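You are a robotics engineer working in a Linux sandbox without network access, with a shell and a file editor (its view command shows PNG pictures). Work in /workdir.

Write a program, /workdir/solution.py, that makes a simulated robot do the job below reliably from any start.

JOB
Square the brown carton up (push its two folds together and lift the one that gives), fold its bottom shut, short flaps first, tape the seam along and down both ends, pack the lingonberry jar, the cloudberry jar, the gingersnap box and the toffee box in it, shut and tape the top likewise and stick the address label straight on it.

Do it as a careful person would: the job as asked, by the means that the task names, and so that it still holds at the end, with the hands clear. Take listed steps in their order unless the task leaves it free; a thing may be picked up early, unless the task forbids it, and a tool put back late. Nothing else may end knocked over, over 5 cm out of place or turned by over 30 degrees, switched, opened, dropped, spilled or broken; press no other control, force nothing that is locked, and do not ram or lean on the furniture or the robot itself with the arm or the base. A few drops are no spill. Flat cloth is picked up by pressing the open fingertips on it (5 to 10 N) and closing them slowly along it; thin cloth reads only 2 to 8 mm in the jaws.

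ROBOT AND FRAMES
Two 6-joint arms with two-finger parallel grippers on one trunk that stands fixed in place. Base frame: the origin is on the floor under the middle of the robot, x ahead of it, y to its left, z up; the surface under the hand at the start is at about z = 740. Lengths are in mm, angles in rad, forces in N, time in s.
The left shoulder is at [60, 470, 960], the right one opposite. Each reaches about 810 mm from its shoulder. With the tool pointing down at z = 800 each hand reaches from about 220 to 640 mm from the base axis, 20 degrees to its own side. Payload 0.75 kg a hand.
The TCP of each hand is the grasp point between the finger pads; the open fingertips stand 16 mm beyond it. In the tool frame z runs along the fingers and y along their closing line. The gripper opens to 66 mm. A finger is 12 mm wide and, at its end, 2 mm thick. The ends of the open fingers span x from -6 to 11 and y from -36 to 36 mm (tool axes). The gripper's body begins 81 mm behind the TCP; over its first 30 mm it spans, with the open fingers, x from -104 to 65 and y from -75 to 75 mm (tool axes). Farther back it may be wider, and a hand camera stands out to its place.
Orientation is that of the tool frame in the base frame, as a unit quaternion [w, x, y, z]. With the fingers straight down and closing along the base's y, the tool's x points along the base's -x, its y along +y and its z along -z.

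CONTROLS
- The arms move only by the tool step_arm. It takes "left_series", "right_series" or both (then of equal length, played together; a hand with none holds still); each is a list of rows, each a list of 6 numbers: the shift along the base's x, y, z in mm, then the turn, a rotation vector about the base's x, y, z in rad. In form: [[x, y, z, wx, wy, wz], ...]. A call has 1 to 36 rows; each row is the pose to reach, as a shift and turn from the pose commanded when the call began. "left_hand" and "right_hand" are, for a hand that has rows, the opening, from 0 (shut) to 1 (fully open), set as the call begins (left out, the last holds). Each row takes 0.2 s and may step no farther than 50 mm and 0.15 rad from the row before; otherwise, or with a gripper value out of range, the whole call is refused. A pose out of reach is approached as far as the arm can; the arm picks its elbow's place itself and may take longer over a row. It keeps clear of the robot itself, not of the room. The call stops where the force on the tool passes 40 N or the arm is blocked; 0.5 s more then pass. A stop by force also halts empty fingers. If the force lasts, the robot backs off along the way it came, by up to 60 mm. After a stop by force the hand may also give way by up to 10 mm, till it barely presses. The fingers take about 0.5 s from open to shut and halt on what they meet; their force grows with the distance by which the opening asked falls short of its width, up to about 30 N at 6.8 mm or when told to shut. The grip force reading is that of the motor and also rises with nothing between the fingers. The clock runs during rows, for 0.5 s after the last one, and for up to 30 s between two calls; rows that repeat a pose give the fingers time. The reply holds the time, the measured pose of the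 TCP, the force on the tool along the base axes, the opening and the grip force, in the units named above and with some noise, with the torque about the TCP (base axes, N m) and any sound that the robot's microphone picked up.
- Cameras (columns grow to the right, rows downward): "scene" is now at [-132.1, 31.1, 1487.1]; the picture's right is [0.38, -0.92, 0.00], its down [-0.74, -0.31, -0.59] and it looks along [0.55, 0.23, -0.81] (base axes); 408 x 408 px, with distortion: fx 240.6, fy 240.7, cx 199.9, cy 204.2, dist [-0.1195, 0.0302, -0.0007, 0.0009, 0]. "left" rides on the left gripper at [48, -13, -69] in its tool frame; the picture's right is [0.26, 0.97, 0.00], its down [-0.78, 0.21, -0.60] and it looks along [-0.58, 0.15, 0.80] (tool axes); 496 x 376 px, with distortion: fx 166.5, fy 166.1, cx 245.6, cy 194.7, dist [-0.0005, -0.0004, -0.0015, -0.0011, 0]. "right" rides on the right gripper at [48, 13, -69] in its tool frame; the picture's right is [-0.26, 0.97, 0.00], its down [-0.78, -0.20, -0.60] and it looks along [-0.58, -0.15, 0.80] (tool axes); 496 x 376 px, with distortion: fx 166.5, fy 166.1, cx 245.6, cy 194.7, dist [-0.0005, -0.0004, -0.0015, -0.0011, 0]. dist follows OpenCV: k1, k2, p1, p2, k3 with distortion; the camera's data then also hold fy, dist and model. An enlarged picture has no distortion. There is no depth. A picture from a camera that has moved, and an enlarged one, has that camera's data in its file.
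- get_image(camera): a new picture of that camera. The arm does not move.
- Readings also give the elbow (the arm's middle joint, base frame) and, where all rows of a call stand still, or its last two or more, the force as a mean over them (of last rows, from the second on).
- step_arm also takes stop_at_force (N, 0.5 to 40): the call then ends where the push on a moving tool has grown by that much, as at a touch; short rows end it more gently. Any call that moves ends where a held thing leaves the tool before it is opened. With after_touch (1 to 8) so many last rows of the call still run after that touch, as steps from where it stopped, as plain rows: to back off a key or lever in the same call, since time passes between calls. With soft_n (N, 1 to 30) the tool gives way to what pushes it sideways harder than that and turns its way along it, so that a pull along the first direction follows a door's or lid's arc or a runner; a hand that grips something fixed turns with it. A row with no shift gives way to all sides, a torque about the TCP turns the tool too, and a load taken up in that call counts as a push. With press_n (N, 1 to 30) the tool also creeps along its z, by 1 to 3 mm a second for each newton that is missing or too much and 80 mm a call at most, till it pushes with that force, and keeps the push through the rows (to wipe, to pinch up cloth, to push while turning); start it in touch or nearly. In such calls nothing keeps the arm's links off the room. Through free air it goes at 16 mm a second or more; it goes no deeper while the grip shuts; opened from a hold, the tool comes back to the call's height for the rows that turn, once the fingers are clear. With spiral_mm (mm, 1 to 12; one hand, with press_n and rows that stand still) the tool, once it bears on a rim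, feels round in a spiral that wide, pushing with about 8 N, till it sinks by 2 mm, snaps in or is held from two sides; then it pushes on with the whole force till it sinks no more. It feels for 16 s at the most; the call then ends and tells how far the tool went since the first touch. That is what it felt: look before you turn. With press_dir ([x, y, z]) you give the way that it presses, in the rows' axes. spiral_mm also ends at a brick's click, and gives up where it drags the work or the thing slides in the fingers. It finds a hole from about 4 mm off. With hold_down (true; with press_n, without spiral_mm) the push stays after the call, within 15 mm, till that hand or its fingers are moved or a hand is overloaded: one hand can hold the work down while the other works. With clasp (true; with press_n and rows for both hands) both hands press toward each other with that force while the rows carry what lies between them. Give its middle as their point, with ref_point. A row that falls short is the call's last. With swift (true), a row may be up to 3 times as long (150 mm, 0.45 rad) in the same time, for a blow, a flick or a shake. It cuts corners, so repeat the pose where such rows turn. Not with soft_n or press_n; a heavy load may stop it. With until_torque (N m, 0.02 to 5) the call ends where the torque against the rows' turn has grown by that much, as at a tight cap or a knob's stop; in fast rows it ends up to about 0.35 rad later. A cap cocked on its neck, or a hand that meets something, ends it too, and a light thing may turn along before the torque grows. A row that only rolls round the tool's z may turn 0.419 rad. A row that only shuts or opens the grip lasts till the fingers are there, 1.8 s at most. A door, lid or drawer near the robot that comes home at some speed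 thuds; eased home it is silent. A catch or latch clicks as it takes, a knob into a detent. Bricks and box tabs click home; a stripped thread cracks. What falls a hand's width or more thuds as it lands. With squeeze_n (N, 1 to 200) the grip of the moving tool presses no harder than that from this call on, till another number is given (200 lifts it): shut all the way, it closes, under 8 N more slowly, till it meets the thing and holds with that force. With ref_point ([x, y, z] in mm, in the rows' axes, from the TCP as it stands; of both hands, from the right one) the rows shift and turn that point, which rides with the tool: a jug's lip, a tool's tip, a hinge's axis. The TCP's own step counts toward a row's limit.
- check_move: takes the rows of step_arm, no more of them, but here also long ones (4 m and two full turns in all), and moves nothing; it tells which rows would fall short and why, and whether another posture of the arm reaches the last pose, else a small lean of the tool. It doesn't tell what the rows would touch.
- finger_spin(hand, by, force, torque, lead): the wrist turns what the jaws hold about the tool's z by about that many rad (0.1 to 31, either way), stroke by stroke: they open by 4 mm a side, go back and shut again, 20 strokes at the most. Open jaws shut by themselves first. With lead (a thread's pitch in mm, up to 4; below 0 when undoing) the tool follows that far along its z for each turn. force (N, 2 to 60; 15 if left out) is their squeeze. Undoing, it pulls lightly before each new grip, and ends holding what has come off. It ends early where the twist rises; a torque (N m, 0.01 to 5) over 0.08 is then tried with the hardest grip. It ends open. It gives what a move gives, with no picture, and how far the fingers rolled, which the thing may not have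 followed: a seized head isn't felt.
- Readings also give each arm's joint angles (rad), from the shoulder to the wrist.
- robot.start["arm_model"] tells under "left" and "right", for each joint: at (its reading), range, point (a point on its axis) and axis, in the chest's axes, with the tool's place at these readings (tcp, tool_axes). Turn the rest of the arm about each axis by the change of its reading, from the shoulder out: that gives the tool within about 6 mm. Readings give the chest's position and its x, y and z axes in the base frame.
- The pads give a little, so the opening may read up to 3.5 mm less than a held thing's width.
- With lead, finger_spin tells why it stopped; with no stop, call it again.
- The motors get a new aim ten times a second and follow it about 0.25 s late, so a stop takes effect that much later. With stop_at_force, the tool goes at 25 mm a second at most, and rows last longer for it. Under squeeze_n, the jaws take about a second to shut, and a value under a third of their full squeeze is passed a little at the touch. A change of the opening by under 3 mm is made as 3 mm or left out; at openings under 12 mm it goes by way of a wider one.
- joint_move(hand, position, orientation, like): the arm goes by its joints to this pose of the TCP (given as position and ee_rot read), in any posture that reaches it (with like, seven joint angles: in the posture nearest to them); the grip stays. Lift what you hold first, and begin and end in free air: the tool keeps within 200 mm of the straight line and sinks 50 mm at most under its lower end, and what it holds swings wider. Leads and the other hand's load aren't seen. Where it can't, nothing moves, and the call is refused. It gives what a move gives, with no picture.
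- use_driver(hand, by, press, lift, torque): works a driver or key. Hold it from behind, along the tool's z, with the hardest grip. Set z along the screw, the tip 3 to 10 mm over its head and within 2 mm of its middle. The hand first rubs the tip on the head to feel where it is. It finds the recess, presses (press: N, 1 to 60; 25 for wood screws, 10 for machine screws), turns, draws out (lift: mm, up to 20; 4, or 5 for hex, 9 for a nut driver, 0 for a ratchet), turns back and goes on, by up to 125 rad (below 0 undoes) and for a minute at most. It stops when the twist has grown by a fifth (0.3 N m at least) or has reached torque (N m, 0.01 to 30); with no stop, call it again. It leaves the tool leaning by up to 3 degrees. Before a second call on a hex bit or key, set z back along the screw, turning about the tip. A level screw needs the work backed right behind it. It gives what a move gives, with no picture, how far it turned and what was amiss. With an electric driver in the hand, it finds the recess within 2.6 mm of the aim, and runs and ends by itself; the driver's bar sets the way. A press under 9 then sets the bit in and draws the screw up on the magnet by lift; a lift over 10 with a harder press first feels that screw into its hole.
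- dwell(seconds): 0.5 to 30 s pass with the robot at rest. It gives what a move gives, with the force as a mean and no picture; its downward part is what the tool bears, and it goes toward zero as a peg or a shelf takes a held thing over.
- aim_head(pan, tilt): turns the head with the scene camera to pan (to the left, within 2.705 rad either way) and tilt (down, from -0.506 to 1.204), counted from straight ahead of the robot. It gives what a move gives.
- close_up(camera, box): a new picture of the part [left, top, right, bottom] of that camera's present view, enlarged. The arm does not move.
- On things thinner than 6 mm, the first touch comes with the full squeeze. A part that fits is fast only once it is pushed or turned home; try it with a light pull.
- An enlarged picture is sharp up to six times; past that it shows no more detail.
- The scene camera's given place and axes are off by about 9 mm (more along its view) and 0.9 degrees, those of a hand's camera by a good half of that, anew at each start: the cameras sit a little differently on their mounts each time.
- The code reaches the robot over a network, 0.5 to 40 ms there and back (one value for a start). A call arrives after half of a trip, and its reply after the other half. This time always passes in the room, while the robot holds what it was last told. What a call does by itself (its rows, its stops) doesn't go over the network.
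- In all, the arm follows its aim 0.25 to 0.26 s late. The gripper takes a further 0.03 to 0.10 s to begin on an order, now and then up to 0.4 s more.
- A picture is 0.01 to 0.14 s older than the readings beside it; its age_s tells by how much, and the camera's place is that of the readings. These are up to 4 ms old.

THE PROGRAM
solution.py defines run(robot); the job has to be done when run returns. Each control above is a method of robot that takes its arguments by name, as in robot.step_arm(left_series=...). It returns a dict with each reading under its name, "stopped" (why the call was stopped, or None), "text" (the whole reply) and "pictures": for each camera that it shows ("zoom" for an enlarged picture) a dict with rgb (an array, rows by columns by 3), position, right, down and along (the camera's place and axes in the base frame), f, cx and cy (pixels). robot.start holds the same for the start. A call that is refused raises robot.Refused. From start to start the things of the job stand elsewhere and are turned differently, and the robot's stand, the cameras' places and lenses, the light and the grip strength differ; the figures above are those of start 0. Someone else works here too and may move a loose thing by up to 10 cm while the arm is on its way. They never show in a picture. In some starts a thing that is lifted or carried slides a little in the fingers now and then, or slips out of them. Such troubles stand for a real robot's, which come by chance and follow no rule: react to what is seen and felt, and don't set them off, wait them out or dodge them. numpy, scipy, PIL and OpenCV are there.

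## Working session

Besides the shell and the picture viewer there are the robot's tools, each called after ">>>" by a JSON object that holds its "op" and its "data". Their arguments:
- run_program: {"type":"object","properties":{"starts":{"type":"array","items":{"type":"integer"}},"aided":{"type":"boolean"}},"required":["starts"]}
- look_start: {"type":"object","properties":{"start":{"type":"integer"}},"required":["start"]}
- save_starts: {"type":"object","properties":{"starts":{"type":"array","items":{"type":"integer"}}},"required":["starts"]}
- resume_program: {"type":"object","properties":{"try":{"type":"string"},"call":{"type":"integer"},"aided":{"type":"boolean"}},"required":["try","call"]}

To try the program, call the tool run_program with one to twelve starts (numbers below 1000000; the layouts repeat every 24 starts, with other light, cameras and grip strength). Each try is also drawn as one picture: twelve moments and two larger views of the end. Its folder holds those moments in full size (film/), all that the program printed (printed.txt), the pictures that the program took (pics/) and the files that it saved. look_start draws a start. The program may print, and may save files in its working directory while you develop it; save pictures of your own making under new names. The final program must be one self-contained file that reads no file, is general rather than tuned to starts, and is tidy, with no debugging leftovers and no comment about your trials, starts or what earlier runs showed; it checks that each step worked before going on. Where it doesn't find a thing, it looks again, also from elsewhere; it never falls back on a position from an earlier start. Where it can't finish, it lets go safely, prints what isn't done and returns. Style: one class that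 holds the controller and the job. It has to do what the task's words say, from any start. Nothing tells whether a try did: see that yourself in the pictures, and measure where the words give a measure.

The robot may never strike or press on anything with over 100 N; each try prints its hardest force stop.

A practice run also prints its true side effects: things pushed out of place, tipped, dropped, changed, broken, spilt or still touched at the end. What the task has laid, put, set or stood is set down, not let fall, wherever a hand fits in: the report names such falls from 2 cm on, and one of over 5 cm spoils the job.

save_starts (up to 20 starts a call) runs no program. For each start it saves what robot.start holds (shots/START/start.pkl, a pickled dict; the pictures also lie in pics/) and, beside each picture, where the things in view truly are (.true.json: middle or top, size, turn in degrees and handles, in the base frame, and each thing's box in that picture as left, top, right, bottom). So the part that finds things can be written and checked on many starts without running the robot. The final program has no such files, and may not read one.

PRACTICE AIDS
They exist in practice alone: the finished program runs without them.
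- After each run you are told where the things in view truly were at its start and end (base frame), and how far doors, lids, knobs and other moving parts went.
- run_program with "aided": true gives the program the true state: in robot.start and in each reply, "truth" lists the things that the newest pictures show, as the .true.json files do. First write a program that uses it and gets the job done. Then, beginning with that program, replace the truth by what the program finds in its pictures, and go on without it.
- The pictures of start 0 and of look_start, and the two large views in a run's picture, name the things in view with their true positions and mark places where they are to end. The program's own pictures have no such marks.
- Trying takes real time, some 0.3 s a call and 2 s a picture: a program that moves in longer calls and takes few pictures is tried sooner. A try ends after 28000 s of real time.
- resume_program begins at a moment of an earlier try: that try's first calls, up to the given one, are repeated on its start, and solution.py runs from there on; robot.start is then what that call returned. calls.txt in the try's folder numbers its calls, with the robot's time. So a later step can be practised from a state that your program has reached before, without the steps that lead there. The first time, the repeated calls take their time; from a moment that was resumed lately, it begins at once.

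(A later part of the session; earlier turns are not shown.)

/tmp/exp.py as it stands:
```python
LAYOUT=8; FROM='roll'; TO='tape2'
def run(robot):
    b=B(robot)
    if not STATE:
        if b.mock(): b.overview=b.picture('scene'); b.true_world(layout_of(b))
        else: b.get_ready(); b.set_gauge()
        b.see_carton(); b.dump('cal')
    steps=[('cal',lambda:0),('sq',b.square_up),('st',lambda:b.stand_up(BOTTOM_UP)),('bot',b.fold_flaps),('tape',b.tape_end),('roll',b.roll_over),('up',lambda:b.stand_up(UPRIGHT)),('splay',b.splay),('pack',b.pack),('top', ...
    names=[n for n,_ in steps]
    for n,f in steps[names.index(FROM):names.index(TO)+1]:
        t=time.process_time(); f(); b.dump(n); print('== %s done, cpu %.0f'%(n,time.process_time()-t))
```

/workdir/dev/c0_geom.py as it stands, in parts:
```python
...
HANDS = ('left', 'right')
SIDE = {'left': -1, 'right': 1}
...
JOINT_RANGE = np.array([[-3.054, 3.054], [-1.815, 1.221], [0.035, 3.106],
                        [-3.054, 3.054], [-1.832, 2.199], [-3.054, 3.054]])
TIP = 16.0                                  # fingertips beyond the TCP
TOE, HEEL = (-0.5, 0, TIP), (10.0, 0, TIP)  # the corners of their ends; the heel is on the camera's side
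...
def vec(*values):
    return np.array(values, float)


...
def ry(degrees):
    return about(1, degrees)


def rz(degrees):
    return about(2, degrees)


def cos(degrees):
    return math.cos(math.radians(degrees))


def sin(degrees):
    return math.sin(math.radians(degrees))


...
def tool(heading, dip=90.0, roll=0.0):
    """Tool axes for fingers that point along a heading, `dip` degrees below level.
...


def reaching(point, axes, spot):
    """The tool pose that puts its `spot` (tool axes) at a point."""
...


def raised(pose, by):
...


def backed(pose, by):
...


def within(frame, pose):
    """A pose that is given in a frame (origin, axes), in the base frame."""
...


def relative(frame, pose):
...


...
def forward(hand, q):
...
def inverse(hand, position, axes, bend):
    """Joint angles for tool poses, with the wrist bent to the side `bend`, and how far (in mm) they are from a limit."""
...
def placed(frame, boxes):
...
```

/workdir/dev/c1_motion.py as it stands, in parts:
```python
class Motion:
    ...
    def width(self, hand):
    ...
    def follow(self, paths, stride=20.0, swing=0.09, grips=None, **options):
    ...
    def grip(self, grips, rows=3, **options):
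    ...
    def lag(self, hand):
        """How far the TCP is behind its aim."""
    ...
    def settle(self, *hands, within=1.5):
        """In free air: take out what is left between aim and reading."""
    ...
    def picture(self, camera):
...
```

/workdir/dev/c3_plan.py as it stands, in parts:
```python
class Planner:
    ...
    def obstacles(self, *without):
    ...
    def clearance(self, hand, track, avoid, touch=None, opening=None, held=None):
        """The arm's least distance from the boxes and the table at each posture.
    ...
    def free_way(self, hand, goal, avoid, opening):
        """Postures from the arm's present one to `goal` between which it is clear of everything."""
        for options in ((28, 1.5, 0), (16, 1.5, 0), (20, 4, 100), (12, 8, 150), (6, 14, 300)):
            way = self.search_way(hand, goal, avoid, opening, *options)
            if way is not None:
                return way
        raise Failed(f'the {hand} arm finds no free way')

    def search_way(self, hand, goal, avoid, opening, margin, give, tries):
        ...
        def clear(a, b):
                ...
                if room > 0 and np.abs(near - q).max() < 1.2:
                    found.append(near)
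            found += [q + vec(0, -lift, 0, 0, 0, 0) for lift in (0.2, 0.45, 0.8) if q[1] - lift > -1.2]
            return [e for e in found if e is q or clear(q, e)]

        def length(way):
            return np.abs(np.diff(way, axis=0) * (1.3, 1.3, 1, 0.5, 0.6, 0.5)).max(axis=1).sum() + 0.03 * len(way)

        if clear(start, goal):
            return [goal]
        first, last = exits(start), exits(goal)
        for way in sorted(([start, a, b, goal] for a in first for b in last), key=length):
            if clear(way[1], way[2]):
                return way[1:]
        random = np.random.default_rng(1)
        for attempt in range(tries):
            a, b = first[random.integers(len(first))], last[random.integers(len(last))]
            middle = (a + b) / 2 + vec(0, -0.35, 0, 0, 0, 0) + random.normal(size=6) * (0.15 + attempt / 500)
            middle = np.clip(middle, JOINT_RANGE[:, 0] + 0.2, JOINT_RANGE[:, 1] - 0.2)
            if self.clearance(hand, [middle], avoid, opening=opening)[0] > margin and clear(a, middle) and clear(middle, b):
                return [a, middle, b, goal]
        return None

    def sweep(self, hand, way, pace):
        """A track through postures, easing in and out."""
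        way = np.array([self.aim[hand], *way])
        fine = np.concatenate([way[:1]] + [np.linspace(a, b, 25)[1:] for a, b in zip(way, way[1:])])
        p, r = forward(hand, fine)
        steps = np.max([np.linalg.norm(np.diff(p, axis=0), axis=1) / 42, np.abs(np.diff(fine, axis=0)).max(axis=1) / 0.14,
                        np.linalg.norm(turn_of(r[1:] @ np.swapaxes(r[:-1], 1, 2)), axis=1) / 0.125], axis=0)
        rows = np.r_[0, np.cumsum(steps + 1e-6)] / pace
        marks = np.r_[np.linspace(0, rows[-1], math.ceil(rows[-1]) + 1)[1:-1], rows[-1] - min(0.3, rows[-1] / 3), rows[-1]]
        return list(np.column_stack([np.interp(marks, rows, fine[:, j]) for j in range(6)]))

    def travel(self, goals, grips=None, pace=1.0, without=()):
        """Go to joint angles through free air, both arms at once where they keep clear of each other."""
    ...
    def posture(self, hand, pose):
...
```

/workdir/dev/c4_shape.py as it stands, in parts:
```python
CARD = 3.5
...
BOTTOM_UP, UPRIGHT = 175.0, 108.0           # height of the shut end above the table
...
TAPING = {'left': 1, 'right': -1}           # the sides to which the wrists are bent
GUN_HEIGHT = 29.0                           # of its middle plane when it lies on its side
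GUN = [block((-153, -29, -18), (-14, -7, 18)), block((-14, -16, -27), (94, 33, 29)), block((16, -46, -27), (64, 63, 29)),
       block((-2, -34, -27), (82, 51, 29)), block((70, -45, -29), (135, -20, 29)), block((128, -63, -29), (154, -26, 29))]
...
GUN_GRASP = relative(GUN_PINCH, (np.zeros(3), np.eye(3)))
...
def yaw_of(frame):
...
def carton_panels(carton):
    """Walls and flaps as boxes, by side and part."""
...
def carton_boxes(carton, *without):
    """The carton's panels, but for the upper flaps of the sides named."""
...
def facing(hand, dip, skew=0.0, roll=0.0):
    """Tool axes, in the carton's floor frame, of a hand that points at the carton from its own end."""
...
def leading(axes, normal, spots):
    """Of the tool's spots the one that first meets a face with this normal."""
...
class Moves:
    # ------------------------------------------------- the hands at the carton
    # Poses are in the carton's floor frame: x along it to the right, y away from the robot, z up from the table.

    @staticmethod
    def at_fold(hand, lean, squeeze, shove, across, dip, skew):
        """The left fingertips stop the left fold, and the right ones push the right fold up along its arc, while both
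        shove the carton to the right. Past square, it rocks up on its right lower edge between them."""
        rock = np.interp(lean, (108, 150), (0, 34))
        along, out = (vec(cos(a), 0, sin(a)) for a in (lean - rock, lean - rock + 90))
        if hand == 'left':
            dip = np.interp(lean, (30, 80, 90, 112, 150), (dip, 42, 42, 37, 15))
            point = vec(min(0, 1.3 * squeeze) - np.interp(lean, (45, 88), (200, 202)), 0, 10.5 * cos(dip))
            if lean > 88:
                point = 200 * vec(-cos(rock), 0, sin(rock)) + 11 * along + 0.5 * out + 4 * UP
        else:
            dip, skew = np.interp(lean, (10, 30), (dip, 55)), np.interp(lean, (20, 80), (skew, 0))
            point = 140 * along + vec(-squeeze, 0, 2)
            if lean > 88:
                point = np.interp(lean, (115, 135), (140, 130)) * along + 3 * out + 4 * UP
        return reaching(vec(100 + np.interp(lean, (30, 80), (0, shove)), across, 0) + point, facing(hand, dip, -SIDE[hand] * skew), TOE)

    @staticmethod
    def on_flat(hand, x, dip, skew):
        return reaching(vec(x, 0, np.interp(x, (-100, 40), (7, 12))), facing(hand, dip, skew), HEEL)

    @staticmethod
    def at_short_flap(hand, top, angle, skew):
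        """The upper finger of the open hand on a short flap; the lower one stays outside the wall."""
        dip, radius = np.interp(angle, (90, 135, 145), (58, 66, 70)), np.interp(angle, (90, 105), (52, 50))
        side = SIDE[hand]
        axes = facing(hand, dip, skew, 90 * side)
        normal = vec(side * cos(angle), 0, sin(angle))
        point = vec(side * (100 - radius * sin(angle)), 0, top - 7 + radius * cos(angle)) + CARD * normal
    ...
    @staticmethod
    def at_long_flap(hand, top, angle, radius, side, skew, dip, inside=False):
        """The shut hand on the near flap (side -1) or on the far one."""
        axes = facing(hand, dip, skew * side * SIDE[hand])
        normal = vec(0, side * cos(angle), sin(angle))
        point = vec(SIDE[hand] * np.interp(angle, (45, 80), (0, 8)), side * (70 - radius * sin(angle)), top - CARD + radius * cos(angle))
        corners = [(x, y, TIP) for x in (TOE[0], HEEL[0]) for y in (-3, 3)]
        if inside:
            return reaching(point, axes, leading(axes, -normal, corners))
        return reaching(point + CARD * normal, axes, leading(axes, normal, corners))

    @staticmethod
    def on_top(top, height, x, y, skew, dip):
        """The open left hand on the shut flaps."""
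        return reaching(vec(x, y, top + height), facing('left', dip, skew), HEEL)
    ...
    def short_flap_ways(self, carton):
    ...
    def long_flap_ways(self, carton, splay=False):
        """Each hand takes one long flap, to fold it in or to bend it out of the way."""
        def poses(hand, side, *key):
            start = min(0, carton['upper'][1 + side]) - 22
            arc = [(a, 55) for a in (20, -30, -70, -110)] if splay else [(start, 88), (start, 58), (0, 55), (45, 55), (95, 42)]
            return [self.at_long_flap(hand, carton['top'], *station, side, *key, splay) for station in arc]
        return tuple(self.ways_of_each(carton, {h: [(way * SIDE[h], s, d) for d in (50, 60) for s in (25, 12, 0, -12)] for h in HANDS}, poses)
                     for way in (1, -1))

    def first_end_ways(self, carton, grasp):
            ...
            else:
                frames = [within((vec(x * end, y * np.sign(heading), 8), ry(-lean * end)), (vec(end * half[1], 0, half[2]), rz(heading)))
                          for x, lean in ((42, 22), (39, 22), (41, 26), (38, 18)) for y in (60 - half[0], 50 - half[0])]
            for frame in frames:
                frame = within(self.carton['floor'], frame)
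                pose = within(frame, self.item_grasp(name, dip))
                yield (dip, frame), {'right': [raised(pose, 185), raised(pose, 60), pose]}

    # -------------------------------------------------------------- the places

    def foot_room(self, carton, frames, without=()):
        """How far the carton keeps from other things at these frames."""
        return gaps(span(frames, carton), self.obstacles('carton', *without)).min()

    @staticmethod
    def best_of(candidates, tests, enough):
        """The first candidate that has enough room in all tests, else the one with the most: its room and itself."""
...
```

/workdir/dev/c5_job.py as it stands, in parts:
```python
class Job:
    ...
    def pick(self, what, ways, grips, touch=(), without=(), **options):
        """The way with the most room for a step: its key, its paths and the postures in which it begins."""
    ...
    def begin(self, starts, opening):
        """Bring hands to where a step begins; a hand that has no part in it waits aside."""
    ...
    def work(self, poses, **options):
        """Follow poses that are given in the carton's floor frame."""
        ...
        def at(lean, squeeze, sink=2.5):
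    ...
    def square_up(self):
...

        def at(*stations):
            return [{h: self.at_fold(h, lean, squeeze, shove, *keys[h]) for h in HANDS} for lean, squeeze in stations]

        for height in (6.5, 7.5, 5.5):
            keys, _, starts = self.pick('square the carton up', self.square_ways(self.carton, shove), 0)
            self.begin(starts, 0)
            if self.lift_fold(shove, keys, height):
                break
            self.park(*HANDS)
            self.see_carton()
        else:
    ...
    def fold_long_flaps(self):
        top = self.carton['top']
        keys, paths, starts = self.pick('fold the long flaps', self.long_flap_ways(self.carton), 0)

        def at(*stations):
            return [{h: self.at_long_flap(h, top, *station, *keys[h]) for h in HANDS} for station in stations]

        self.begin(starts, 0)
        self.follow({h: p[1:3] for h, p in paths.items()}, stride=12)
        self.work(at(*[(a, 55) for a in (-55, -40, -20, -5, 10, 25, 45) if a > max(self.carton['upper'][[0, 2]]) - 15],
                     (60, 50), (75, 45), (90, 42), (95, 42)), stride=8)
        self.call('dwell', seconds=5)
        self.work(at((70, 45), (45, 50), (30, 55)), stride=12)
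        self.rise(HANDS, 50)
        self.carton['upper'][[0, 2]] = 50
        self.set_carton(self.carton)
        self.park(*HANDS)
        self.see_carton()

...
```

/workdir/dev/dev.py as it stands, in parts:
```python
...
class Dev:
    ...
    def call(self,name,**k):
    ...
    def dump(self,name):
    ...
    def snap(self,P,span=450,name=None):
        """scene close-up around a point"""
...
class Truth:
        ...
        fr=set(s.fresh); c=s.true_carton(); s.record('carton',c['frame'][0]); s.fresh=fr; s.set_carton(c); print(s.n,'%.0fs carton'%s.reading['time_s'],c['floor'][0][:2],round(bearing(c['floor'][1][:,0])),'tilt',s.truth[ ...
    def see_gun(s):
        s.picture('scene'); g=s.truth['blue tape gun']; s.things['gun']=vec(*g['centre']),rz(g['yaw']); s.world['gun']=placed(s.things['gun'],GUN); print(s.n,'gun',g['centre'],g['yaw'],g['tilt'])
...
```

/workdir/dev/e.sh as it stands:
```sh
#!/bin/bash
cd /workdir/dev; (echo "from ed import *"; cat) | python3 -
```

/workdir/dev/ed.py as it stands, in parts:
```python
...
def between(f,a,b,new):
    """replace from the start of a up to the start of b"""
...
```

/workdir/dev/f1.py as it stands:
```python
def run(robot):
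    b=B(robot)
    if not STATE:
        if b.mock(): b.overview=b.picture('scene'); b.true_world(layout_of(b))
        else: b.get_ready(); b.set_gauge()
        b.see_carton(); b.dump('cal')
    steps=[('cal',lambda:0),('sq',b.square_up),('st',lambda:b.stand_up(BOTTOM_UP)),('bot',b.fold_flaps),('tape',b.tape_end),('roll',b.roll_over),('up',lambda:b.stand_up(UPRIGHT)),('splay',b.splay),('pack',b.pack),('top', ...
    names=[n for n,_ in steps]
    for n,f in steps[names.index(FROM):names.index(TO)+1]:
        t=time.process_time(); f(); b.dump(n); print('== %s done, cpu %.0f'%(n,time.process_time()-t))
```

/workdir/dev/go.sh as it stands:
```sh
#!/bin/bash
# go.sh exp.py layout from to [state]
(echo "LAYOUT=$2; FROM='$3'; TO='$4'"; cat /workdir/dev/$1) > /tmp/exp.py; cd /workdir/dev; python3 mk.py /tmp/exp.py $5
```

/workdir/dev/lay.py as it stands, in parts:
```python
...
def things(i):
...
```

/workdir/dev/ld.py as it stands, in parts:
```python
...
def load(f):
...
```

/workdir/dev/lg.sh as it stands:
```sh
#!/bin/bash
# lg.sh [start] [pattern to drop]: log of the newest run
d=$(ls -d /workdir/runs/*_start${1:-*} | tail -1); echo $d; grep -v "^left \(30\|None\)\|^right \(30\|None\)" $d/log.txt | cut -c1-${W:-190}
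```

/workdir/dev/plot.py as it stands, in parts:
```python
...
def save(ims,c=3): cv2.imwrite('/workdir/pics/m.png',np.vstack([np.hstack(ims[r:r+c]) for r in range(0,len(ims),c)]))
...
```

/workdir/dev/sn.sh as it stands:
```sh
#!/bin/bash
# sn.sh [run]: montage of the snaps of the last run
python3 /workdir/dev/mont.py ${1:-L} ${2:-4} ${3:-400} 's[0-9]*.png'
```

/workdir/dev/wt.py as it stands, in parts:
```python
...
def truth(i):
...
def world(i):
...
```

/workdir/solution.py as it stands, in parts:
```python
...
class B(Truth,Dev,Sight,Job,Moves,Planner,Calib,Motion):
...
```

```bash
cd /workdir/dev; cp /tmp/mock/top.pkl /tmp/top.pkl; ./py <<'EOF'
b=load('/tmp/top.pkl')
b.grasp,b.held['right'],b.opening['right']=GUN_GRASP,placed(GUN_GRASP,GUN),22
shut = {**b.carton, 'upper': np.full(4, 90.0)}
del b.world['gun']
(lean, hold), paths, starts = b.pick('t', b.first_end_ways(shut, b.grasp), {'left': 66, 'right': 22}, carton_boxes(shut), bends=TAPING)
q=starts['right']; print(b.carton['upper'],np.degrees(q))
for n,bx in [('body',b.BODY),('table',[])]+list(b.world.items()): print(n,b.clearance('right',[q],bx),end=' ')
for n,x in carton_panels(b.carton).items(): print(n,b.clearance('right',[q],[x]),end='')
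pose=forward('right',q)
for up, back in ((50, 0), (0, 60), (60, 60), (130, 0), (130, 90), (220, 40)):
    n,room=inverse('right',*raised(backed(pose,back),up),-1); print(up,back,np.degrees(n),round(room),b.clearance('right',np.linspace(q,n,8),b.obstacles()))
EOF
./go.sh f1.py 8 roll top t125.pkl
```

```text
t (-45, (-12, 0, 0, 45)) 24
[50. 90. 50. 90.] [  4.4  25.4 138.5 -31.6 -76.1  53.4]
body [43.5] table [43.5] gap [43.5] carton [18.3] label [43.5] leaflet [43.5] tub [43.5] board [43.5] gingersnap box [43.5] toffee box [43.5] lingonberry jar [43.5] cloudberry jar [43.5] ('near', 'wall') [43.5]('near', 'upper') [43.5]('near', 'lower') [43.5]('right', 'wall') [18.3]('right', 'upper') [35.3]('right', 'lower') [43.5]('far', 'wall') [43.5]('far', 'upper') [43.5]('far', 'lower') [43.5]('left', 'wall') [43.5]('left', 'upper') [43.5]('left', 'lower') [43.5]50 0 [  4.4  14.4 139.2 -33.4 -67.4  59.2] 89 [18.3 18.3 18.4 18.4 18.4 20.1 23.8 27.1]
0 60 [ -3.7  22.7 148.6 -39.  -83.2  50.5] 48 [18.3 19.4 20.1 20.5 20.5 20.1 19.4 18.3]
60 60 [ -3.7   6.6 149.3 -41.2 -71.4  60.6] 66 [18.3 19.4 20.  20.5 23.  26.1 25.4 24.5]
130 0 [  4.4  -0.8 136.2 -39.7 -52.8  71.6] 100 [18.3 17.7 19.8 23.8 23.8 28.3 41.1 54. ]
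130 90 [ -9.2 -13.4 150.2 -53.2 -60.6  78.2] 64 [18.3 19.5 27.3 27.  29.2 41.  54.9 60. ]
220 40 [ -0.6 -18.7 133.6 -59.6 -42.5  96.4] 96 [18.3 16.4 16.9 29.  49.9 60.  60.  60. ]
```

>>> {"op": "resume_program", "data": {"try": "067_start125", "call": 202, "aided": true}}

```text
start 125: the program ran to its end; ended at 732 s after 200 calls; force stops 1, the hardest at 40 N; side effects: none; picture: runs/072_start125/film.png
truly, at the start (base frame, mm): brown carton middle [440.0, -160.0, 742.0], turned -99.0 degrees; lingonberry jar middle [428.0, 331.0, 781.0], turned -86.0 degrees; brown carton inside top [396.0, -153.0, 813.0], turned -99.0 degrees; cloudberry jar middle [435.0, 221.0, 781.0], turned -86.0 degrees; gingersnap box middle [342.0, 325.0, 768.0], turned -86.0 degrees; toffee box middle [349.0, 215.0, 765.0], turned -86.0 degrees; address label middle [534.0, 130.0, 815.0], turned -90.0 degrees; brown carton left bottom flap middle [363.0, -117.0, 748.0], turned to 0.0 degrees (shut 90.0, open 0.0); brown carton front bottom flap middle [355.0, -147.0, 742.0], turned to 0.0 degrees (shut 90.0, open 0.0); brown carton left wall middle [445.0, -130.0, 748.0], turned to 2.0 degrees (shut 90.0, open 0.0); preserve board middle [390.0, 273.0, 744.0], turned -86.0 degrees; brown carton left top flap middle [526.0, -142.0, 748.0], turned to 0.0 degrees (shut 90.0, open 0.0); brown carton back bottom flap middle [334.0, -285.0, 751.0], turned to 0.0 degrees (shut 90.0, open 0.0); brown carton front top flap middle [526.0, -173.0, 742.0], turned to 0.0 degrees (shut 90.0, open 0.0); brown carton back wall middle [419.0, -298.0, 751.0], turned to 178.0 degrees (shut 90.0, open 0.0); label feeder middle [560.0, 130.0, 777.0], turned -90.0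 degrees
truly, at the end (base frame, mm): brown carton middle [362.0, -72.0, 792.0], turned -58.0 degrees; lingonberry jar middle [324.0, -95.0, 777.0], turned -162.0 degrees; cloudberry jar middle [266.0, -130.0, 776.0], turned 56.0 degrees; gingersnap box middle [349.0, -156.0, 767.0], turned -147.0 degrees; toffee box middle [284.0, -50.0, 765.0], turned 30.0 degrees; address label middle [534.0, 130.0, 815.0], turned -90.0 degrees; blue tape gun middle [428.0, -503.0, 769.0], turned 7.0 degrees; brown carton back top flap middle [236.0, -149.0, 878.0], turned to -6.3 degrees (shut 90.0, open 0.0); brown carton right top flap middle [336.0, -166.0, 847.0], turned to 77.5 degrees (shut 90.0, open 0.0); brown carton right wall middle [354.0, -196.0, 792.0], turned to 90.3 degrees (shut 90.0, open 0.0); preserve board middle [390.0, 273.0, 744.0], turned -86.0 degrees
truly, parts that move: brown carton left bottom flap turns from 90 (shut) to 0 (open) degrees: 0 at the start, 0 to 90.6 on the way, 89.8 at the end; brown carton front bottom flap turns from 90 (shut) to 0 (open) degrees: 0 at the start, 0 to 90.3 on the way, 90.1 at the end; brown carton left wall turns from 90 (shut) to 0 (open) degrees: 2 at the start, 2 to 90.4 on the way, 90.3 at the end; brown carton left top flap turns from 90 (shut) to 0 (open) degrees: 0 at the start, 0 to 124.1 on the way, 73.2 at the end; brown carton back bottom flap turns from 90 (shut) to 0 (open) degrees: 0 at the start, 0 to 90.4 on the way, 90 at the end; brown carton front top flap turns from 90 (shut) to 0 (open) degrees: 0 at the start, -98.9 to 12 on the way, -4.4 at the end; brown carton back wall turns from 90 (shut) to 0 (open) degrees: 178 at the start, 89.6 to 178 on the way, 89.7 at the end; brown carton right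 wall turns from 90 (shut) to 0 (open) degrees: 90.4 at the start, 90.3 to 90.4 on the way, 90.3 at the end
END
```

```bash
cd /workdir/dev; W=200 ./lg.sh 125; ./sn.sh L 5 320
```

```text
/workdir/runs/072_start125
turn the carton over {'left': (10, 24), 'right': (90, 24)} 10
   clasp 3 208.6
   clasp 4 208.1
   clasp 5 208.2
   clasp 6 207.6
   clasp 7 208.2
   clasp 8 196.4
229 395s carton [456.4 -87.9] -81 tilt 180 lean 90.4 [0.4 0.  0.8 0.1]
saved roll at call 229
== roll done, cpu 2
working place 16 [ 320. -100.  740.] -55.0
carry the carton 2 24
239 418s carton [ 317.9 -100.3] -55 tilt 90 lean 89.6 [1.2 0.4 0.8 0.1]
saved up at call 239
== up done, cpu 1
bend the long flaps out {'left': (1, 25, 50), 'right': (-1, 25, 50)} 26
247 440s carton [ 313.1 -103.2] -56 tilt 90 lean 89.6 [-56.2   0.4 -56.5   0.1]
saved splay at call 247
== splay done, cpu 0
pack gingersnap box 78 5
pass 5 [280. 100. 760.] -115.0 [75, 60, 48]
take gingersnap box left 75 1
253  l p [342.5 321.  852.3] lag [ 1.   1.2 -0.3] rot [ 0.2 -0.   0.5] F [-2. -1. -9.] w 49.0 7.5
258 set 458s ([372.6, -63.1, 792.0], np.float64(-55.6), 90) baBF=90 baW=89 frBF=90 frTF=-56 leBF=89 leTF=0 leW=90 riBF=93
    lag [ 1.2 -0.9  0.3] [-0.1  0.6 -4. ]
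258  l p [278.8 100.9 768.7] lag [ 1.2 -0.9  0.3] rot [-0.1 -0.1 -0.1] F [ 1. -1.  4.] w 49.0 7.7
take gingersnap box right 78 8
268  r p [278.3 101.2 843.9] lag [-2.  -0.3  0.1] rot [-0.1 -0.2  0.4] F [-1. -1. -7.] w 49.3 7.2
275 set 490s ([372.6, -63.1, 792.0], np.float64(-55.6), 90) baBF=90 baTF=-56 baW=89 frBF=90 frTF=-56 leBF=89 riBF=93 riTF=0 riW=90
    lag [ 0.1 -1.1 -4.1] [0.2 2.  0.7]
275  r p [ 356.1 -137.2  784.3] lag [0.2 2.  0.7] rot [ 0.3 -0.2  0. ] F [-2. -2.  3.] w 49.3 7.2
280 500s carton [ 313.1 -103.2] -56 tilt 90 lean 89.6 [-56.2   0.4 -56.5   0.1]
   in carton gingersnap box True [59.2 16.1 27. ] -90 0
pack toffee box 70 2
pass 9 [240.  100.  757.5] -40.0 [75, 60, 48]
take toffee box left 75 3
287  l p [348.6 212.4 845.5] lag [ 0.8 -0.2  1. ] rot [-0.3  0.2  0.2] F [-1.  1. -9.] w 44.4 6.3
292 set 520s ([372.6, -63.1, 792.0], np.float64(-55.6), 90) baBF=90 baTF=-56 baW=89 frBF=90 frTF=-56 leBF=89 leTF=0 leW=90
    lag [1.3 0.3 0.1] [ 2.8 -0.9  1.2]
292  l p [238.7  99.7 763.9] lag [1.3 0.3 0.1] rot [ 0.2  0.3 -0.1] F [ 1. -3.  3.] w 44.4 6.1
take toffee box right 70 10
303  r p [239.5 100.  840.1] lag [-2.2 -0.7 -1.6] rot [-0.8  0.8  0.3] F [-0. -0. -8.] w 44.4 6.4
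310 set 558s ([372.6, -63.1, 792.0], np.float64(-55.6), 90) baBF=90 baW=89 frBF=90 frTF=-56 leBF=89 leTF=0 leW=90 riBF=89 riW=90
    lag [ 3.  -0.3  0.9] [3.  1.6 2.1]
310  r p [302.  -48.7 776.6] lag [3.  1.6 2.1] rot [ 0.4 -0.3 -0.1] F [-4. -7.  7.] w 44.4 6.7
315 568s carton [ 313.1 -104.2] -56 tilt 90 lean 89.6 [-56.2   0.4 -56.5   0.1]
   in carton toffee box True [-59.5  17.4  25. ] 88 0
pack lingonberry jar 62 0
pass 12 [280. 120. 773.] 0.0 [75, 60, 48]
take lingonberry jar left 75 34
322  l p [428.4 326.8 875.4] lag [1.1 0.6 1.6] rot [-0.1 -0.1  0.2] F [ -2.   0. -10.] w 50.8 18.0
327 set 584s ([372.6, -64.1, 792.0], np.float64(-55.6), 90) baBF=90 baW=89 frBF=90 frTF=-56 leBF=89 leTF=0 leW=90
    lag [ 2.1 -0.7  2. ] [1.7 2.7 4.2]
327  l p [277.9 120.7 792. ] lag [ 2.1 -0.7  2. ] rot [-0.4 -0.3  0.3] F [-1. -1.  3.] w 50.8 18.1
take lingonberry jar right 62 12
336  r p [275.4 117.4 865.3] lag [1.  1.5 3.7] rot [ 0.3 -0.1 -0.1] F [ 1.  0. -9.] w 51.1 17.6
343 set 613s ([372.6, -64.1, 792.0], np.float64(-55.6), 90) baBF=90 baW=89 frBF=90 frTF=-56 leBF=89 leW=90 riBF=89 riTF=0 riW=90
    lag [ 0.1 -0.9 -4.1] [2.  3.6 2.4]
343  r p [337.5 -89.8 796.6] lag [2.  3.6 2.4] rot [ 0.5 -0.3  0. ] F [ 0. -0.  2.] w 51.1 17.7
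348 623s carton [ 312.1 -104.2] -56 tilt 90 lean 89.6 [-56.2   0.4 -56.4   0.1]
   in carton lingonberry jar True [ 0.3 28.  37. ] -103 0
pack cloudberry jar 85 7
pass 8 [260.  80. 773.] 0.0 [75, 60, 48]
take cloudberry jar left 75 36
STOP 355 stopped in row 4 (left hand): the held thing left the tool; the commanded pose is now the 
355  l p [434.3 216.3 830.5] lag [0. 0. 0.] rot [0. 0. 0.] F [-1. -0. -0.] w 43.0 17.0
362 set 641s ([371.6, -64.1, 792.0], np.float64(-55.6), 90) baBF=90 baTF=-56 baW=89 frBF=90 frTF=-56 leBF=89 leTF=0 leW=90
    lag [ -4.6   4.9 -15. ] [1.3 0.4 1.4]
362  l p [264.6  75.1 809. ] lag [ -4.6   4.9 -15. ] rot [ 1.5  1.  -0.3] F [-3.  2. 21.] w 43.4 17.4
take cloudberry jar right 85 5
371  r p [259.2  74.8 865.6] lag [1.8 1.2 3.4] rot [ 0.5 -0.5  0. ] F [ 1. -0. -9.] w 50.8 18.1
377 set 673s ([371.6, -64.1, 792.0], np.float64(-55.6), 90) baBF=90 baTF=-56 baW=89 frBF=90 leBF=89 leTF=0 leW=90 riBF=89 riTF=0 riW=90
    lag [ -3.5   2.1 -13.4] [0.5 0.8 0.6]
377  r p [ 285.3 -123.2  798.4] lag [0.5 0.8 0.6] rot [-0.1  0.3  0. ] F [2. 3. 3.] w 50.8 17.7
383 686s carton [ 312.1 -104.2] -56 tilt 90 lean 89.6 [-56.2   0.4 -56.4   0.1]
   in carton cloudberry jar True [ -1.2 -40.5  37. ] 115 0
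saved pack at call 384
== pack done, cpu 5
fold the short flaps {'left': (-12,), 'right': (0,)} 8
393 707s carton [ 312.1 -104.2] -56 tilt 90 lean 89.6 [-56.2  77.6 -56.4  73.2]
fold the long flaps {'left': (-1, 0, 50), 'right': (1, -12, 50)} 14
STOP 396 stopped in row 24 (right hand): the force on the tool passed its limit at 40 N (the readin
402 732s carton [ 298.1 -112.1] -59 tilt 90 lean 89.7 [-6.3 77.5 -4.4 73.2]
saved top at call 402
== top done, cpu 0
END
(1600, 1280) 17
```

```bash
cd /workdir/dev; python3 mont.py L 4 400 's3[0-9]*carton.png' >/dev/null; python3 - <<'EOF'
from PIL import Image
import glob
d=sorted(glob.glob('/workdir/runs/072*'))[-1]
fs=[glob.glob(d+'/s%d_*.png'%n)[0] for n in (247,383,393,402)]
W=Image.new('RGB',(1600,400))
for k,f in enumerate(fs): W.paste(Image.open(f).resize((400,400)),(400*k,0))
W.save('/workdir/pics/m.png')
EOF
python3 tr.py 125 lr 394 398
```

```text
394 [   0.5 -158.5  176.5] lag [-0.5 -1.3 -2.5] F [-18  11  -1] [  0.4 159.  174.5] lag [ 0.2  0.8 -0.7] F [  2 -17   0] 
395 [  -0.1 -146.6  135.6] lag [  0.1  16.1 -22.6] F [ 15 -16   2] [  0.7 140.4 138.3] lag [ -0.   -9.9 -25.5] F [-1 22  8] 
396 [ -0.3 -85.6 172. ] lag [  0.4  60.8 -60.9] F [-9  3 -2] [  5.   59.7 169.8] lag [ -5.5 -33.1 -58.7] F [-1 -2  0] STOP
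397 [ -0.2 -85.5 171.4] lag [-0.1 -0.1  0.6] F [-5  1 -2] [  5.   58.9 169.3] lag [0.  0.9 0.4] F [1 1 0] 
398 [ 11.7 -49.6 183.1] lag [ -3.6   1.1 -22.4] F [-3  1 -8] [ -6.   53.4 176.3] lag [ -1.2  -3.3 -15.7] F [  4 -10   5] 
```

View /workdir/pics/m.png

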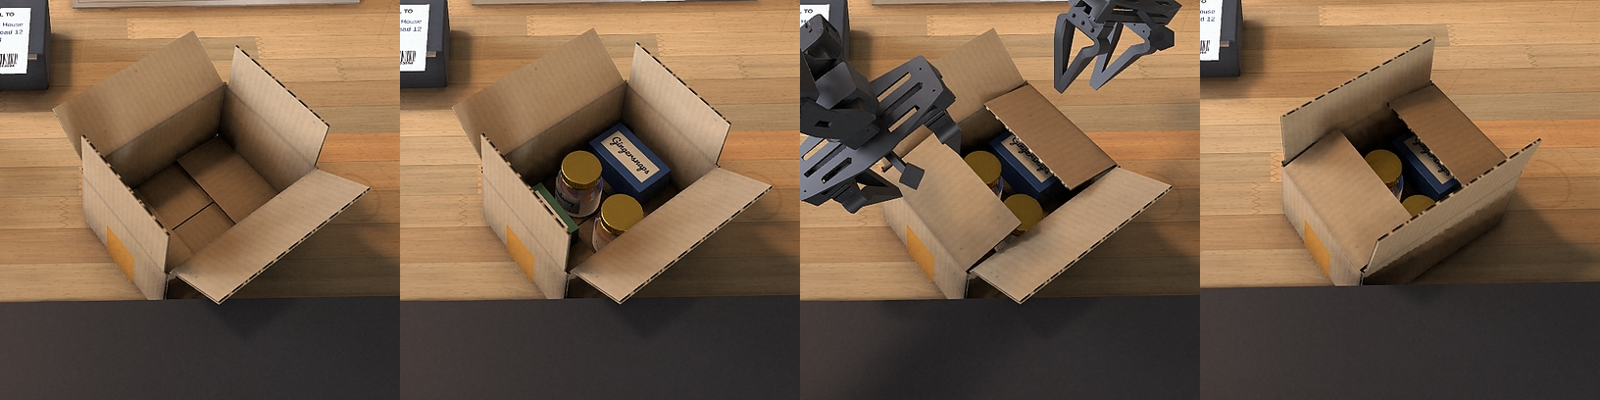

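```bash
cd /workdir/dev; ./e.sh <<'EOF'
between('c3_plan.py',"        random = np.random.default_rng(1)","    def sweep(",'''        random = np.random.default_rng(tries)
        trees = [[start, q] for q in first], [[goal, q] for q in last]
        for attempt in range(tries):
            own, other = trees[attempt % 2], trees[1 - attempt % 2]
            target = (start + goal) / 2 + vec(0, -0.35, -0.2, 0, 0, 0) + random.normal(size=6) * (0.5, 0.35, 0.45, 1, 0.9, 0.6)
            target = np.clip(target, JOINT_RANGE[:, 0] + 0.2, JOINT_RANGE[:, 1] - 0.2)
            branch = nearest(own, target)
            q = branch[-1] + (target - branch[-1]) * min(1, 0.6 / length([branch[-1], target]))
            if clear(branch[-1], q):
                own.append(branch + [q])
                if clear(q, nearest(other, q)[-1]):
                    way = (own[-1] + nearest(other, q)[::-1])[::1 - 2 * (attempt % 2)]
                    kept = [0]
                    while kept[-1] < len(way) - 1:
                        kept.append(next(k for k in range(len(way) - 1, 0, -1) if k == kept[-1] + 1 or clear(way[kept[-1]], way[k])))
                    return [way[k] for k in kept[1:]]
        return None

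''')
sub('c3_plan.py',"        if clear(start, goal):\n","""        def nearest(tree, q):
            return tree[np.argmin(np.linalg.norm((np.array([branch[-1] for branch in tree]) - q) * (1.3, 1.3, 1, 0.5, 0.6, 0.4), axis=1))]

        if clear(start, goal):
""")
sub('c3_plan.py',"((28, 1.5, 0), (16, 1.5, 0), (20, 4, 100), (12, 8, 150), (6, 14, 300))","((28, 1.5, 0), (16, 1.5, 0), (22, 4, 250), (12, 8, 400), (6, 14, 800))")
between('c4_shape.py',"    def at_long_flap(","    @staticmethod\n    def on_top",'''    def at_long_flap(hand, top, angle, radius, side, skew, dip, inside=False):
        """The shut hand on the near flap (side -1) or on the far one. A flap that leans out is lifted by its edge."""
        axes = facing(hand, dip, skew * side * SIDE[hand])
        normal = vec(0, side * cos(angle), sin(angle))
        point = vec(SIDE[hand] * np.interp(angle, (45, 80), (0, 8)), side * (70 - radius * sin(angle)), top - CARD + radius * cos(angle))
        corners = [(x, y, TIP) for x in (TOE[0], HEEL[0]) for y in (-3, 3)]
        if inside:
            return reaching(point, axes, leading(axes, -normal, corners))
        if angle < 0:
            point, normal = vec(0, side * (70 - 76 * sin(angle)), top - CARD + 70 * cos(angle) + radius - 70), vec(0, side, 0)
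        return reaching(point + CARD * normal, axes, leading(axes, normal, corners))

''')
between('c4_shape.py',"            start = min(0, carton['upper'][1 + side]) - 22","        return tuple(self.ways_of_each",'''            top, start = carton['top'], min(0, carton['upper'][1 + side])
            if splay:
                return [self.at_long_flap(hand, top, a, 55, side, *key, True) for a in (20, -30, -70, -110)]
            path = [self.at_long_flap(hand, top, *station, side, *key) for station in ((start, 53), (0, 55), (45, 55), (95, 42))]
            outside = path[0][0] + vec(0, 20 * side, 0), path[0][1]
            return [raised(outside, 20), outside, *path]
''')
between('c5_job.py',"        def at(*stations):\n            return [{h: self.at_long_flap(h, top, *station","        self.call('dwell', seconds=5)",'''        def at(*stations):
            return [{h: self.at_long_flap(h, top, *station, *keys[h]) for h in HANDS} for station in stations]

        self.begin(starts, 0)
        self.follow({h: p[1:4] for h, p in paths.items()}, stride=10)
        starts = {h: min(0, self.carton['upper'][1 + keys[h][0]]) for h in HANDS}
        if min(starts.values()) < -12:
            self.work([{h: self.at_long_flap(h, top, part * starts[h], 55, *keys[h]) for h in HANDS} for part in (0.8, 0.6, 0.4, 0.2)], stride=6)
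        self.work(at((0, 55), (20, 55), (45, 55), (60, 50), (75, 45), (90, 42), (95, 42)), stride=8)
''')
# label
sub('c4_shape.py',"GUN_HEIGHT = 29.0 ","LABEL = vec(76, 114)\nLABEL_PINCH = 7.0                            # from the label's near end to the TCP\nGUN_HEIGHT = 29.0 ")
sub('c4_shape.py',"    # -------------------------------------------------------------- the places",'''    @staticmethod
    def label_grasp(skew, dip, roll):
        """The tool's pose in the frame of the label's pinched end; x runs along the label."""
        return np.zeros(3), tool(skew, dip, roll)

    def peel_ways(self, label):
        """The left hand pinches the end of the label that hangs over the feeder's edge, and draws it off."""
        end = within(label, (vec(0, LABEL_PINCH - LABEL[1] / 2, 0), rz(90)))
        for dip, skew, roll in itertools.product((12, 20), (0, -15, 15, -30, 30, -45), (90, -90)):
            pose = within(end, self.label_grasp(skew, dip, roll))
            path = [raised(backed(pose, 45), 30), backed(pose, 45), pose, raised(pose, 60), raised(pose, 130)]
            yield (skew, dip, roll), {'left': path}

    def over_top(self, key, y, height, slope, x=0.0):
        """The left hand with the label's pinched end at a height over the carton, and the label sloping down from it."""
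        end = vec(x + LABEL_PINCH - LABEL[1] / 2, y, UPRIGHT + height), ry(slope)
        return within(end, self.label_grasp(*key))

    def on_label(self, x, y, skew, dip):
        return reaching(vec(x, y, UPRIGHT), facing('right', dip, skew), HEEL)

    # -------------------------------------------------------------- the places''')
open('c5_job.py','a').write('''
    def label(self):
        self.see_label()
        key, paths, starts = self.pick('take the label', self.peel_ways(self.things['label']), 20, touch=self.world['label'] + self.world['carton'], without=('label',))
        path = paths['left']
        self.begin(starts, 20)
        self.follow({'left': path[1:2]})
        self.settle('left')
        self.follow({'left': path[2:3]}, stride=6); self.lab('at')
        self.grip({'left': 0}, 5); self.lab('pinched')
        self.follow({'left': [raised(path[2], 25)]}, stride=5); self.lab('25')
        self.follow({'left': path[3:4]}, stride=6); self.lab('60')
        self.follow({'left': path[4:]}, stride=8); self.lab('130')
        y = -26
        self.travel({'left': self.posture('left', within(self.carton['floor'], self.over_top(key, y, 110, 0)))}, pace=0.6); self.lab('over')
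        self.dump('over')
''')
sub('dev.py',"    def see_gun(s):","""    def see_label(s):
        s.picture('scene'); t=s.truth['address label']; s.things['label']=vec(*t['centre']),rz(t['yaw'])
    def lab(s,tag):
        s.picture('scene'); t=s.truth['address label']; p=s.pose('left'); s.snap((p[0]+t['centre'])/2,260,tag)
        print(s.n,tag,'label' in ' '.join(s.fresh),'in hand',relative(p,(vec(*t['centre']),np.eye(3)))[0],'on carton',relative(s.carton['floor'],(vec(*t['centre']),np.eye(3)))[0],'yaw',round(t['yaw']-yaw_of(s.carton['floor'])),t['tilt'],'lag',s.lag('left'),'w',s.width('left'))
    def see_gun(s):""")
sub('f1.py',"('tape2',b.tape_end)]","('tape2',b.tape_end),('label',b.label)]")
EOF
cp ../runs/072_start125/pack.pkl p125.pkl; ./go.sh f1.py 8 top label p125.pkl; python3 mock.py 5 v | grep -v "lag\|stick\|^[0-9]" | tail -40; sed -n '383,386p' ../runs/072_start125/calls.txt
```

```text
fold the short flaps {'left': (-12,), 'right': (0,)} 8
fold the long flaps {'left': (-1, 0, 50), 'right': (1, -12, 50)} 15
saved top at call 401
== top done, cpu 0
take the tape gun (0, -1) 22
tape the right end (-45, (-12, 0, 0, 45)) 23
last end 13.210168902068755 48 (10, 35, -30, 65)
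saved held108 at call 440
saved taped108 at call 450
put the tape gun back (0, -1) 22
saved tape2 at call 464
== tape2 done, cpu 2
take the label (0, 20, -90) 22
saved over at call 487
saved label at call 487
== label done, cpu 0
 mock ok, 198 s
383 686.5 s close_up
384 686.5 s get_image
385 690.5 s step_arm
386 691.7 s step_arm
```

>>> {"op": "resume_program", "data": {"try": "072_start125", "call": 384, "aided": true}}

```text
start 125: the program ran to its end; ended at 792 s after 49 calls; force stops 1, the hardest at 40 N; side effects: parcel gun is still touched; parcel left top is still touched; parcel back top is still touched; picture: runs/073_start125/film.png
truly, at the start (base frame, mm): brown carton middle [440.0, -160.0, 742.0], turned -99.0 degrees; lingonberry jar middle [428.0, 331.0, 781.0], turned -86.0 degrees; brown carton inside top [396.0, -153.0, 813.0], turned -99.0 degrees; cloudberry jar middle [435.0, 221.0, 781.0], turned -86.0 degrees; gingersnap box middle [342.0, 325.0, 768.0], turned -86.0 degrees; toffee box middle [349.0, 215.0, 765.0], turned -86.0 degrees; address label middle [534.0, 130.0, 815.0], turned -90.0 degrees; brown carton left bottom flap middle [363.0, -117.0, 748.0], turned to 0.0 degrees (shut 90.0, open 0.0); brown carton front bottom flap middle [355.0, -147.0, 742.0], turned to 0.0 degrees (shut 90.0, open 0.0); brown carton left wall middle [445.0, -130.0, 748.0], turned to 2.0 degrees (shut 90.0, open 0.0); preserve board middle [390.0, 273.0, 744.0], turned -86.0 degrees; brown carton left top flap middle [526.0, -142.0, 748.0], turned to 0.0 degrees (shut 90.0, open 0.0); brown carton back bottom flap middle [334.0, -285.0, 751.0], turned to 0.0 degrees (shut 90.0, open 0.0); brown carton front top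 flap middle [526.0, -173.0, 742.0], turned to 0.0 degrees (shut 90.0, open 0.0); brown carton back wall middle [419.0, -298.0, 751.0], turned to 178.0 degrees (shut 90.0, open 0.0); label feeder middle [560.0, 130.0, 777.0], turned -90.0 degrees
truly, at the end (base frame, mm): brown carton middle [352.0, -56.0, 792.0], turned -58.0 degrees; lingonberry jar middle [315.0, -79.0, 776.0], turned -161.0 degrees; cloudberry jar middle [257.0, -114.0, 776.0], turned 57.0 degrees; gingersnap box middle [341.0, -140.0, 767.0], turned -147.0 degrees; toffee box middle [274.0, -33.0, 765.0], turned 31.0 degrees; address label middle [534.0, 130.0, 815.0], turned -90.0 degrees; brown carton right top flap middle [327.0, -150.0, 847.0], turned to 77.9 degrees (shut 90.0, open 0.0); brown carton left top flap middle [256.0, -38.0, 843.0], turned to 83.5 degrees (shut 90.0, open 0.0); blue tape gun middle [426.0, -304.0, 880.0], turned 121.0 degrees; brown carton back top flap middle [225.0, -135.0, 878.0], turned to -10.1 degrees (shut 90.0, open 0.0); brown carton back wall middle [230.0, -132.0, 792.0], turned to 89.7 degrees (shut 90.0, open 0.0); brown carton front top flap middle [354.0, -54.0, 879.0], turned to -4.2 degrees (shut 90.0, open 0.0); brown carton right wall middle [345.0, -180.0, 792.0], turned to 90.3 degrees (shut 90.0, open 0.0); brown carton left wall middle [237.0, -7.0, 792.0], turned to 90.3 degrees (shut 90.0, open 0.0); brown carton right bottom flap middle [327.0, -150.0, 745.0], turned to 89.7 degrees (shut 90.0, open 0.0); parcel leaflet middle [760.0, -170.0, 873.0], turned -90.0 degrees
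truly, parts that move: brown carton left bottom flap turns from 90 (shut) to 0 (open) degrees: 0 at the start, 0 to 90.6 on the way, 89.8 at the end; brown carton front bottom flap turns from 90 (shut) to 0 (open) degrees: 0 at the start, 0 to 90.3 on the way, 90 at the end; brown carton left wall turns from 90 (shut) to 0 (open) degrees: 2 at the start, 2 to 90.4 on the way, 90.3 at the end; brown carton left top flap turns from 90 (shut) to 0 (open) degrees: 0 at the start, 0 to 124.5 on the way, 83.5 at the end; brown carton back bottom flap turns from 90 (shut) to 0 (open) degrees: 0 at the start, 0 to 90.4 on the way, 90 at the end; brown carton front top flap turns from 90 (shut) to 0 (open) degrees: 0 at the start, -98.9 to 12.4 on the way, -4.2 at the end; brown carton back wall turns from 90 (shut) to 0 (open) degrees: 178 at the start, 89.6 to 178 on the way, 89.7 at the end; brown carton right wall turns from 90 (shut) to 0 (open) degrees: 90.4 at the start, 90.3 to 90.4 on the way, 90.3 at the end
EXC Failed('the tape does not take') [('run', 2070), ('run', 2096), ('tape_end', 1590), ('tape', 1561), ('stick', 1539)]
```

```bash
cd /workdir/dev; W=200 ./lg.sh 125 | grep -v "heard: rip$"; ./sn.sh L 6 266
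```

```text
/workdir/runs/073_start125
fold the short flaps {'left': (-12,), 'right': (0,)} 8
393 708s carton [ 312.1 -104.2] -56 tilt 90 lean 89.6 [-56.2  78.1 -56.4  73.5]
fold the long flaps {'left': (-1, 0, 50), 'right': (1, -12, 50)} 15
STOP 397 stopped in row 13 (right hand): the force on the tool passed its limit at 40 N (the readin
403 734s carton [ 300.7 -113.1] -58 tilt 90 lean 89.7 [-6.2 78.  -4.  73.5]
saved top at call 403
== top done, cpu 1
404 gun [421.2, -506.6, 769.0] 6.4 0
take the tape gun (0, -1) 21
tape the right end (-45, (-12, 0, 0, 45)) 23
421 779s carton [ 300.7 -113.1] -58 tilt 90 lean 89.7 [-8.9 78.  -4.  89.3]
422  grasp: roller [188.1  34.5  -7.4] turn [-0.  -0.4  0.4] q [  2.  24. 146. -31. -82.  50.] w 21.7
   stick 0 1.5 
   stick -3 4.3 
   stick -6 6.6 
   stick -9 6.8 
   stick -12 6.2 
   stick -15 5.8 
   stick -18 5.9 
   stick -21 6.6 
   stick -24 5.9 
   stick -27 6.5 
EXC Failed('the tape does not take') [('run', 2070), ('run', 2096), ('tape_end', 1590), ('tape', 1561), ('stick', 1539)]
(798, 266) 3
```

View /workdir/pics/m.png

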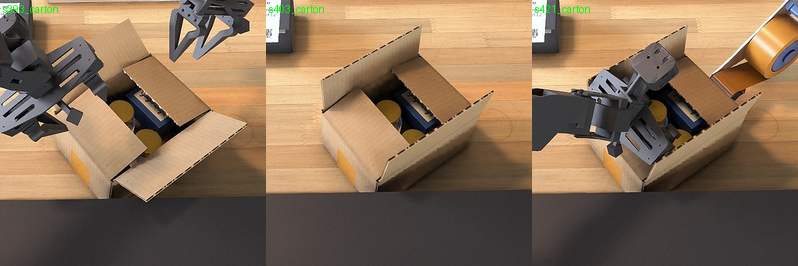

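```bash
cd /workdir/dev; cat > g2.py <<'EOF'
def run(robot):
    b=self=B(robot)
    top = self.carton['top']
    keys, _, starts = self.pick('fold the short flaps', self.short_flap_ways(self.carton), 66)
    def at(*angles): return [{h: self.at_short_flap(h, top, a, *keys[h]) for h in HANDS} for a in angles]
    def rep(t):
        b.picture('scene'); b.picture('left'); b.picture('right'); print(t,[(b.truth[k+' top flap']['now'],) for k in ('left','right')],b.truth['gingersnap box']['centre'],b.truth['toffee box']['centre'],b.lag('left'),b.lag('right'))
    self.begin(starts, 66)
    self.work(at(-25))
    self.work(at(*range(-15, 121, 15)), stride=10)
    for a,t in ((138,25),(148,0.5),(156,6),(162,20)):
        self.work(at(130, a), stride=4); rep(a)
        self.call('dwell', seconds=t)
        self.work(at(125, 105, 80, 60), stride=12); rep('rest')
        self.call('dwell', seconds=10); rep('later')
        self.work(at(80,105, 120), stride=12)
EOF
./go.sh g2.py 8 x x p125.pkl; python3 mock.py 5
```

```text
 mock ok, 123 s
```

>>> {"op": "resume_program", "data": {"try": "072_start125", "call": 384, "aided": true}}

```text
start 125: the program ran to its end; ended at 814 s after 59 calls; force stops 0; side effects: parcel left top is still touched; parcel right top is still touched; picture: runs/074_start125/film.png
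truly, at the start (base frame, mm): brown carton middle [440.0, -160.0, 742.0], turned -99.0 degrees; lingonberry jar middle [428.0, 331.0, 781.0], turned -86.0 degrees; brown carton inside top [396.0, -153.0, 813.0], turned -99.0 degrees; cloudberry jar middle [435.0, 221.0, 781.0], turned -86.0 degrees; gingersnap box middle [342.0, 325.0, 768.0], turned -86.0 degrees; toffee box middle [349.0, 215.0, 765.0], turned -86.0 degrees; address label middle [534.0, 130.0, 815.0], turned -90.0 degrees; brown carton left bottom flap middle [363.0, -117.0, 748.0], turned to 0.0 degrees (shut 90.0, open 0.0); brown carton front bottom flap middle [355.0, -147.0, 742.0], turned to 0.0 degrees (shut 90.0, open 0.0); brown carton left wall middle [445.0, -130.0, 748.0], turned to 2.0 degrees (shut 90.0, open 0.0); preserve board middle [390.0, 273.0, 744.0], turned -86.0 degrees; brown carton left top flap middle [526.0, -142.0, 748.0], turned to 0.0 degrees (shut 90.0, open 0.0); brown carton back bottom flap middle [334.0, -285.0, 751.0], turned to 0.0 degrees (shut 90.0, open 0.0); brown carton front top flap middle [526.0, -173.0, 742.0], turned to 0.0 degrees (shut 90.0, open 0.0); brown carton back wall middle [419.0, -298.0, 751.0], turned to 178.0 degrees (shut 90.0, open 0.0); label feeder middle [560.0, 130.0, 777.0], turned -90.0 degrees
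truly, at the end (base frame, mm): brown carton middle [374.0, -61.0, 792.0], turned -55.0 degrees; lingonberry jar middle [338.0, -87.0, 776.0], turned -158.0 degrees; brown carton inside top [316.0, -102.0, 748.0], turned -55.0 degrees; cloudberry jar middle [282.0, -124.0, 776.0], turned 60.0 degrees; gingersnap box middle [367.0, -146.0, 767.0], turned -144.0 degrees; toffee box middle [296.0, -43.0, 765.0], turned 34.0 degrees; address label middle [534.0, 130.0, 815.0], turned -90.0 degrees; brown carton right top flap middle [355.0, -159.0, 825.0], turned to 114.1 degrees (shut 90.0, open 0.0); brown carton left top flap middle [276.0, -46.0, 827.0], turned to 109.1 degrees (shut 90.0, open 0.0); brown carton right wall middle [374.0, -185.0, 792.0], turned to 90.4 degrees (shut 90.0, open 0.0); brown carton left wall middle [257.0, -19.0, 792.0], turned to 90.4 degrees (shut 90.0, open 0.0); brown carton right bottom flap middle [354.0, -156.0, 745.0], turned to 89.7 degrees (shut 90.0, open 0.0); brown carton back wall middle [256.0, -143.0, 792.0], turned to 89.6 degrees (shut 90.0, open 0.0); brown carton front top flap middle [399.0, -44.0, 863.0], turned to -56.3 degrees (shut 90.0, open 0.0); brown carton back top flap middle [232.0, -160.0, 863.0], turned to -56.1 degrees (shut 90.0, open 0.0); preserve board middle [390.0, 273.0, 744.0], turned -86.0 degrees
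truly, parts that move: brown carton left bottom flap turns from 90 (shut) to 0 (open) degrees: 0 at the start, 0 to 89.9 on the way, 89.7 at the end; brown carton front bottom flap turns from 90 (shut) to 0 (open) degrees: 0 at the start, 0 to 90.2 on the way, 90 at the end; brown carton left wall turns from 90 (shut) to 0 (open) degrees: 2 at the start, 2 to 90.4 on the way, 90.4 at the end; brown carton left top flap turns from 90 (shut) to 0 (open) degrees: 0 at the start, 0 to 143.1 on the way, 109.1 at the end; brown carton back bottom flap turns from 90 (shut) to 0 (open) degrees: 0 at the start, 0 to 90.1 on the way, 90 at the end; brown carton front top flap turns from 90 (shut) to 0 (open) degrees: 0 at the start, -56.4 to 0 on the way, -56.3 at the end; brown carton back wall turns from 90 (shut) to 0 (open) degrees: 178 at the start, 89.6 to 178 on the way, 89.6 at the end; brown carton right top flap turns from 90 (shut) to 0 (open) degrees: 0.4 at the start, 0.4 to 137.2 on the way, 114.1 at the end
END
```

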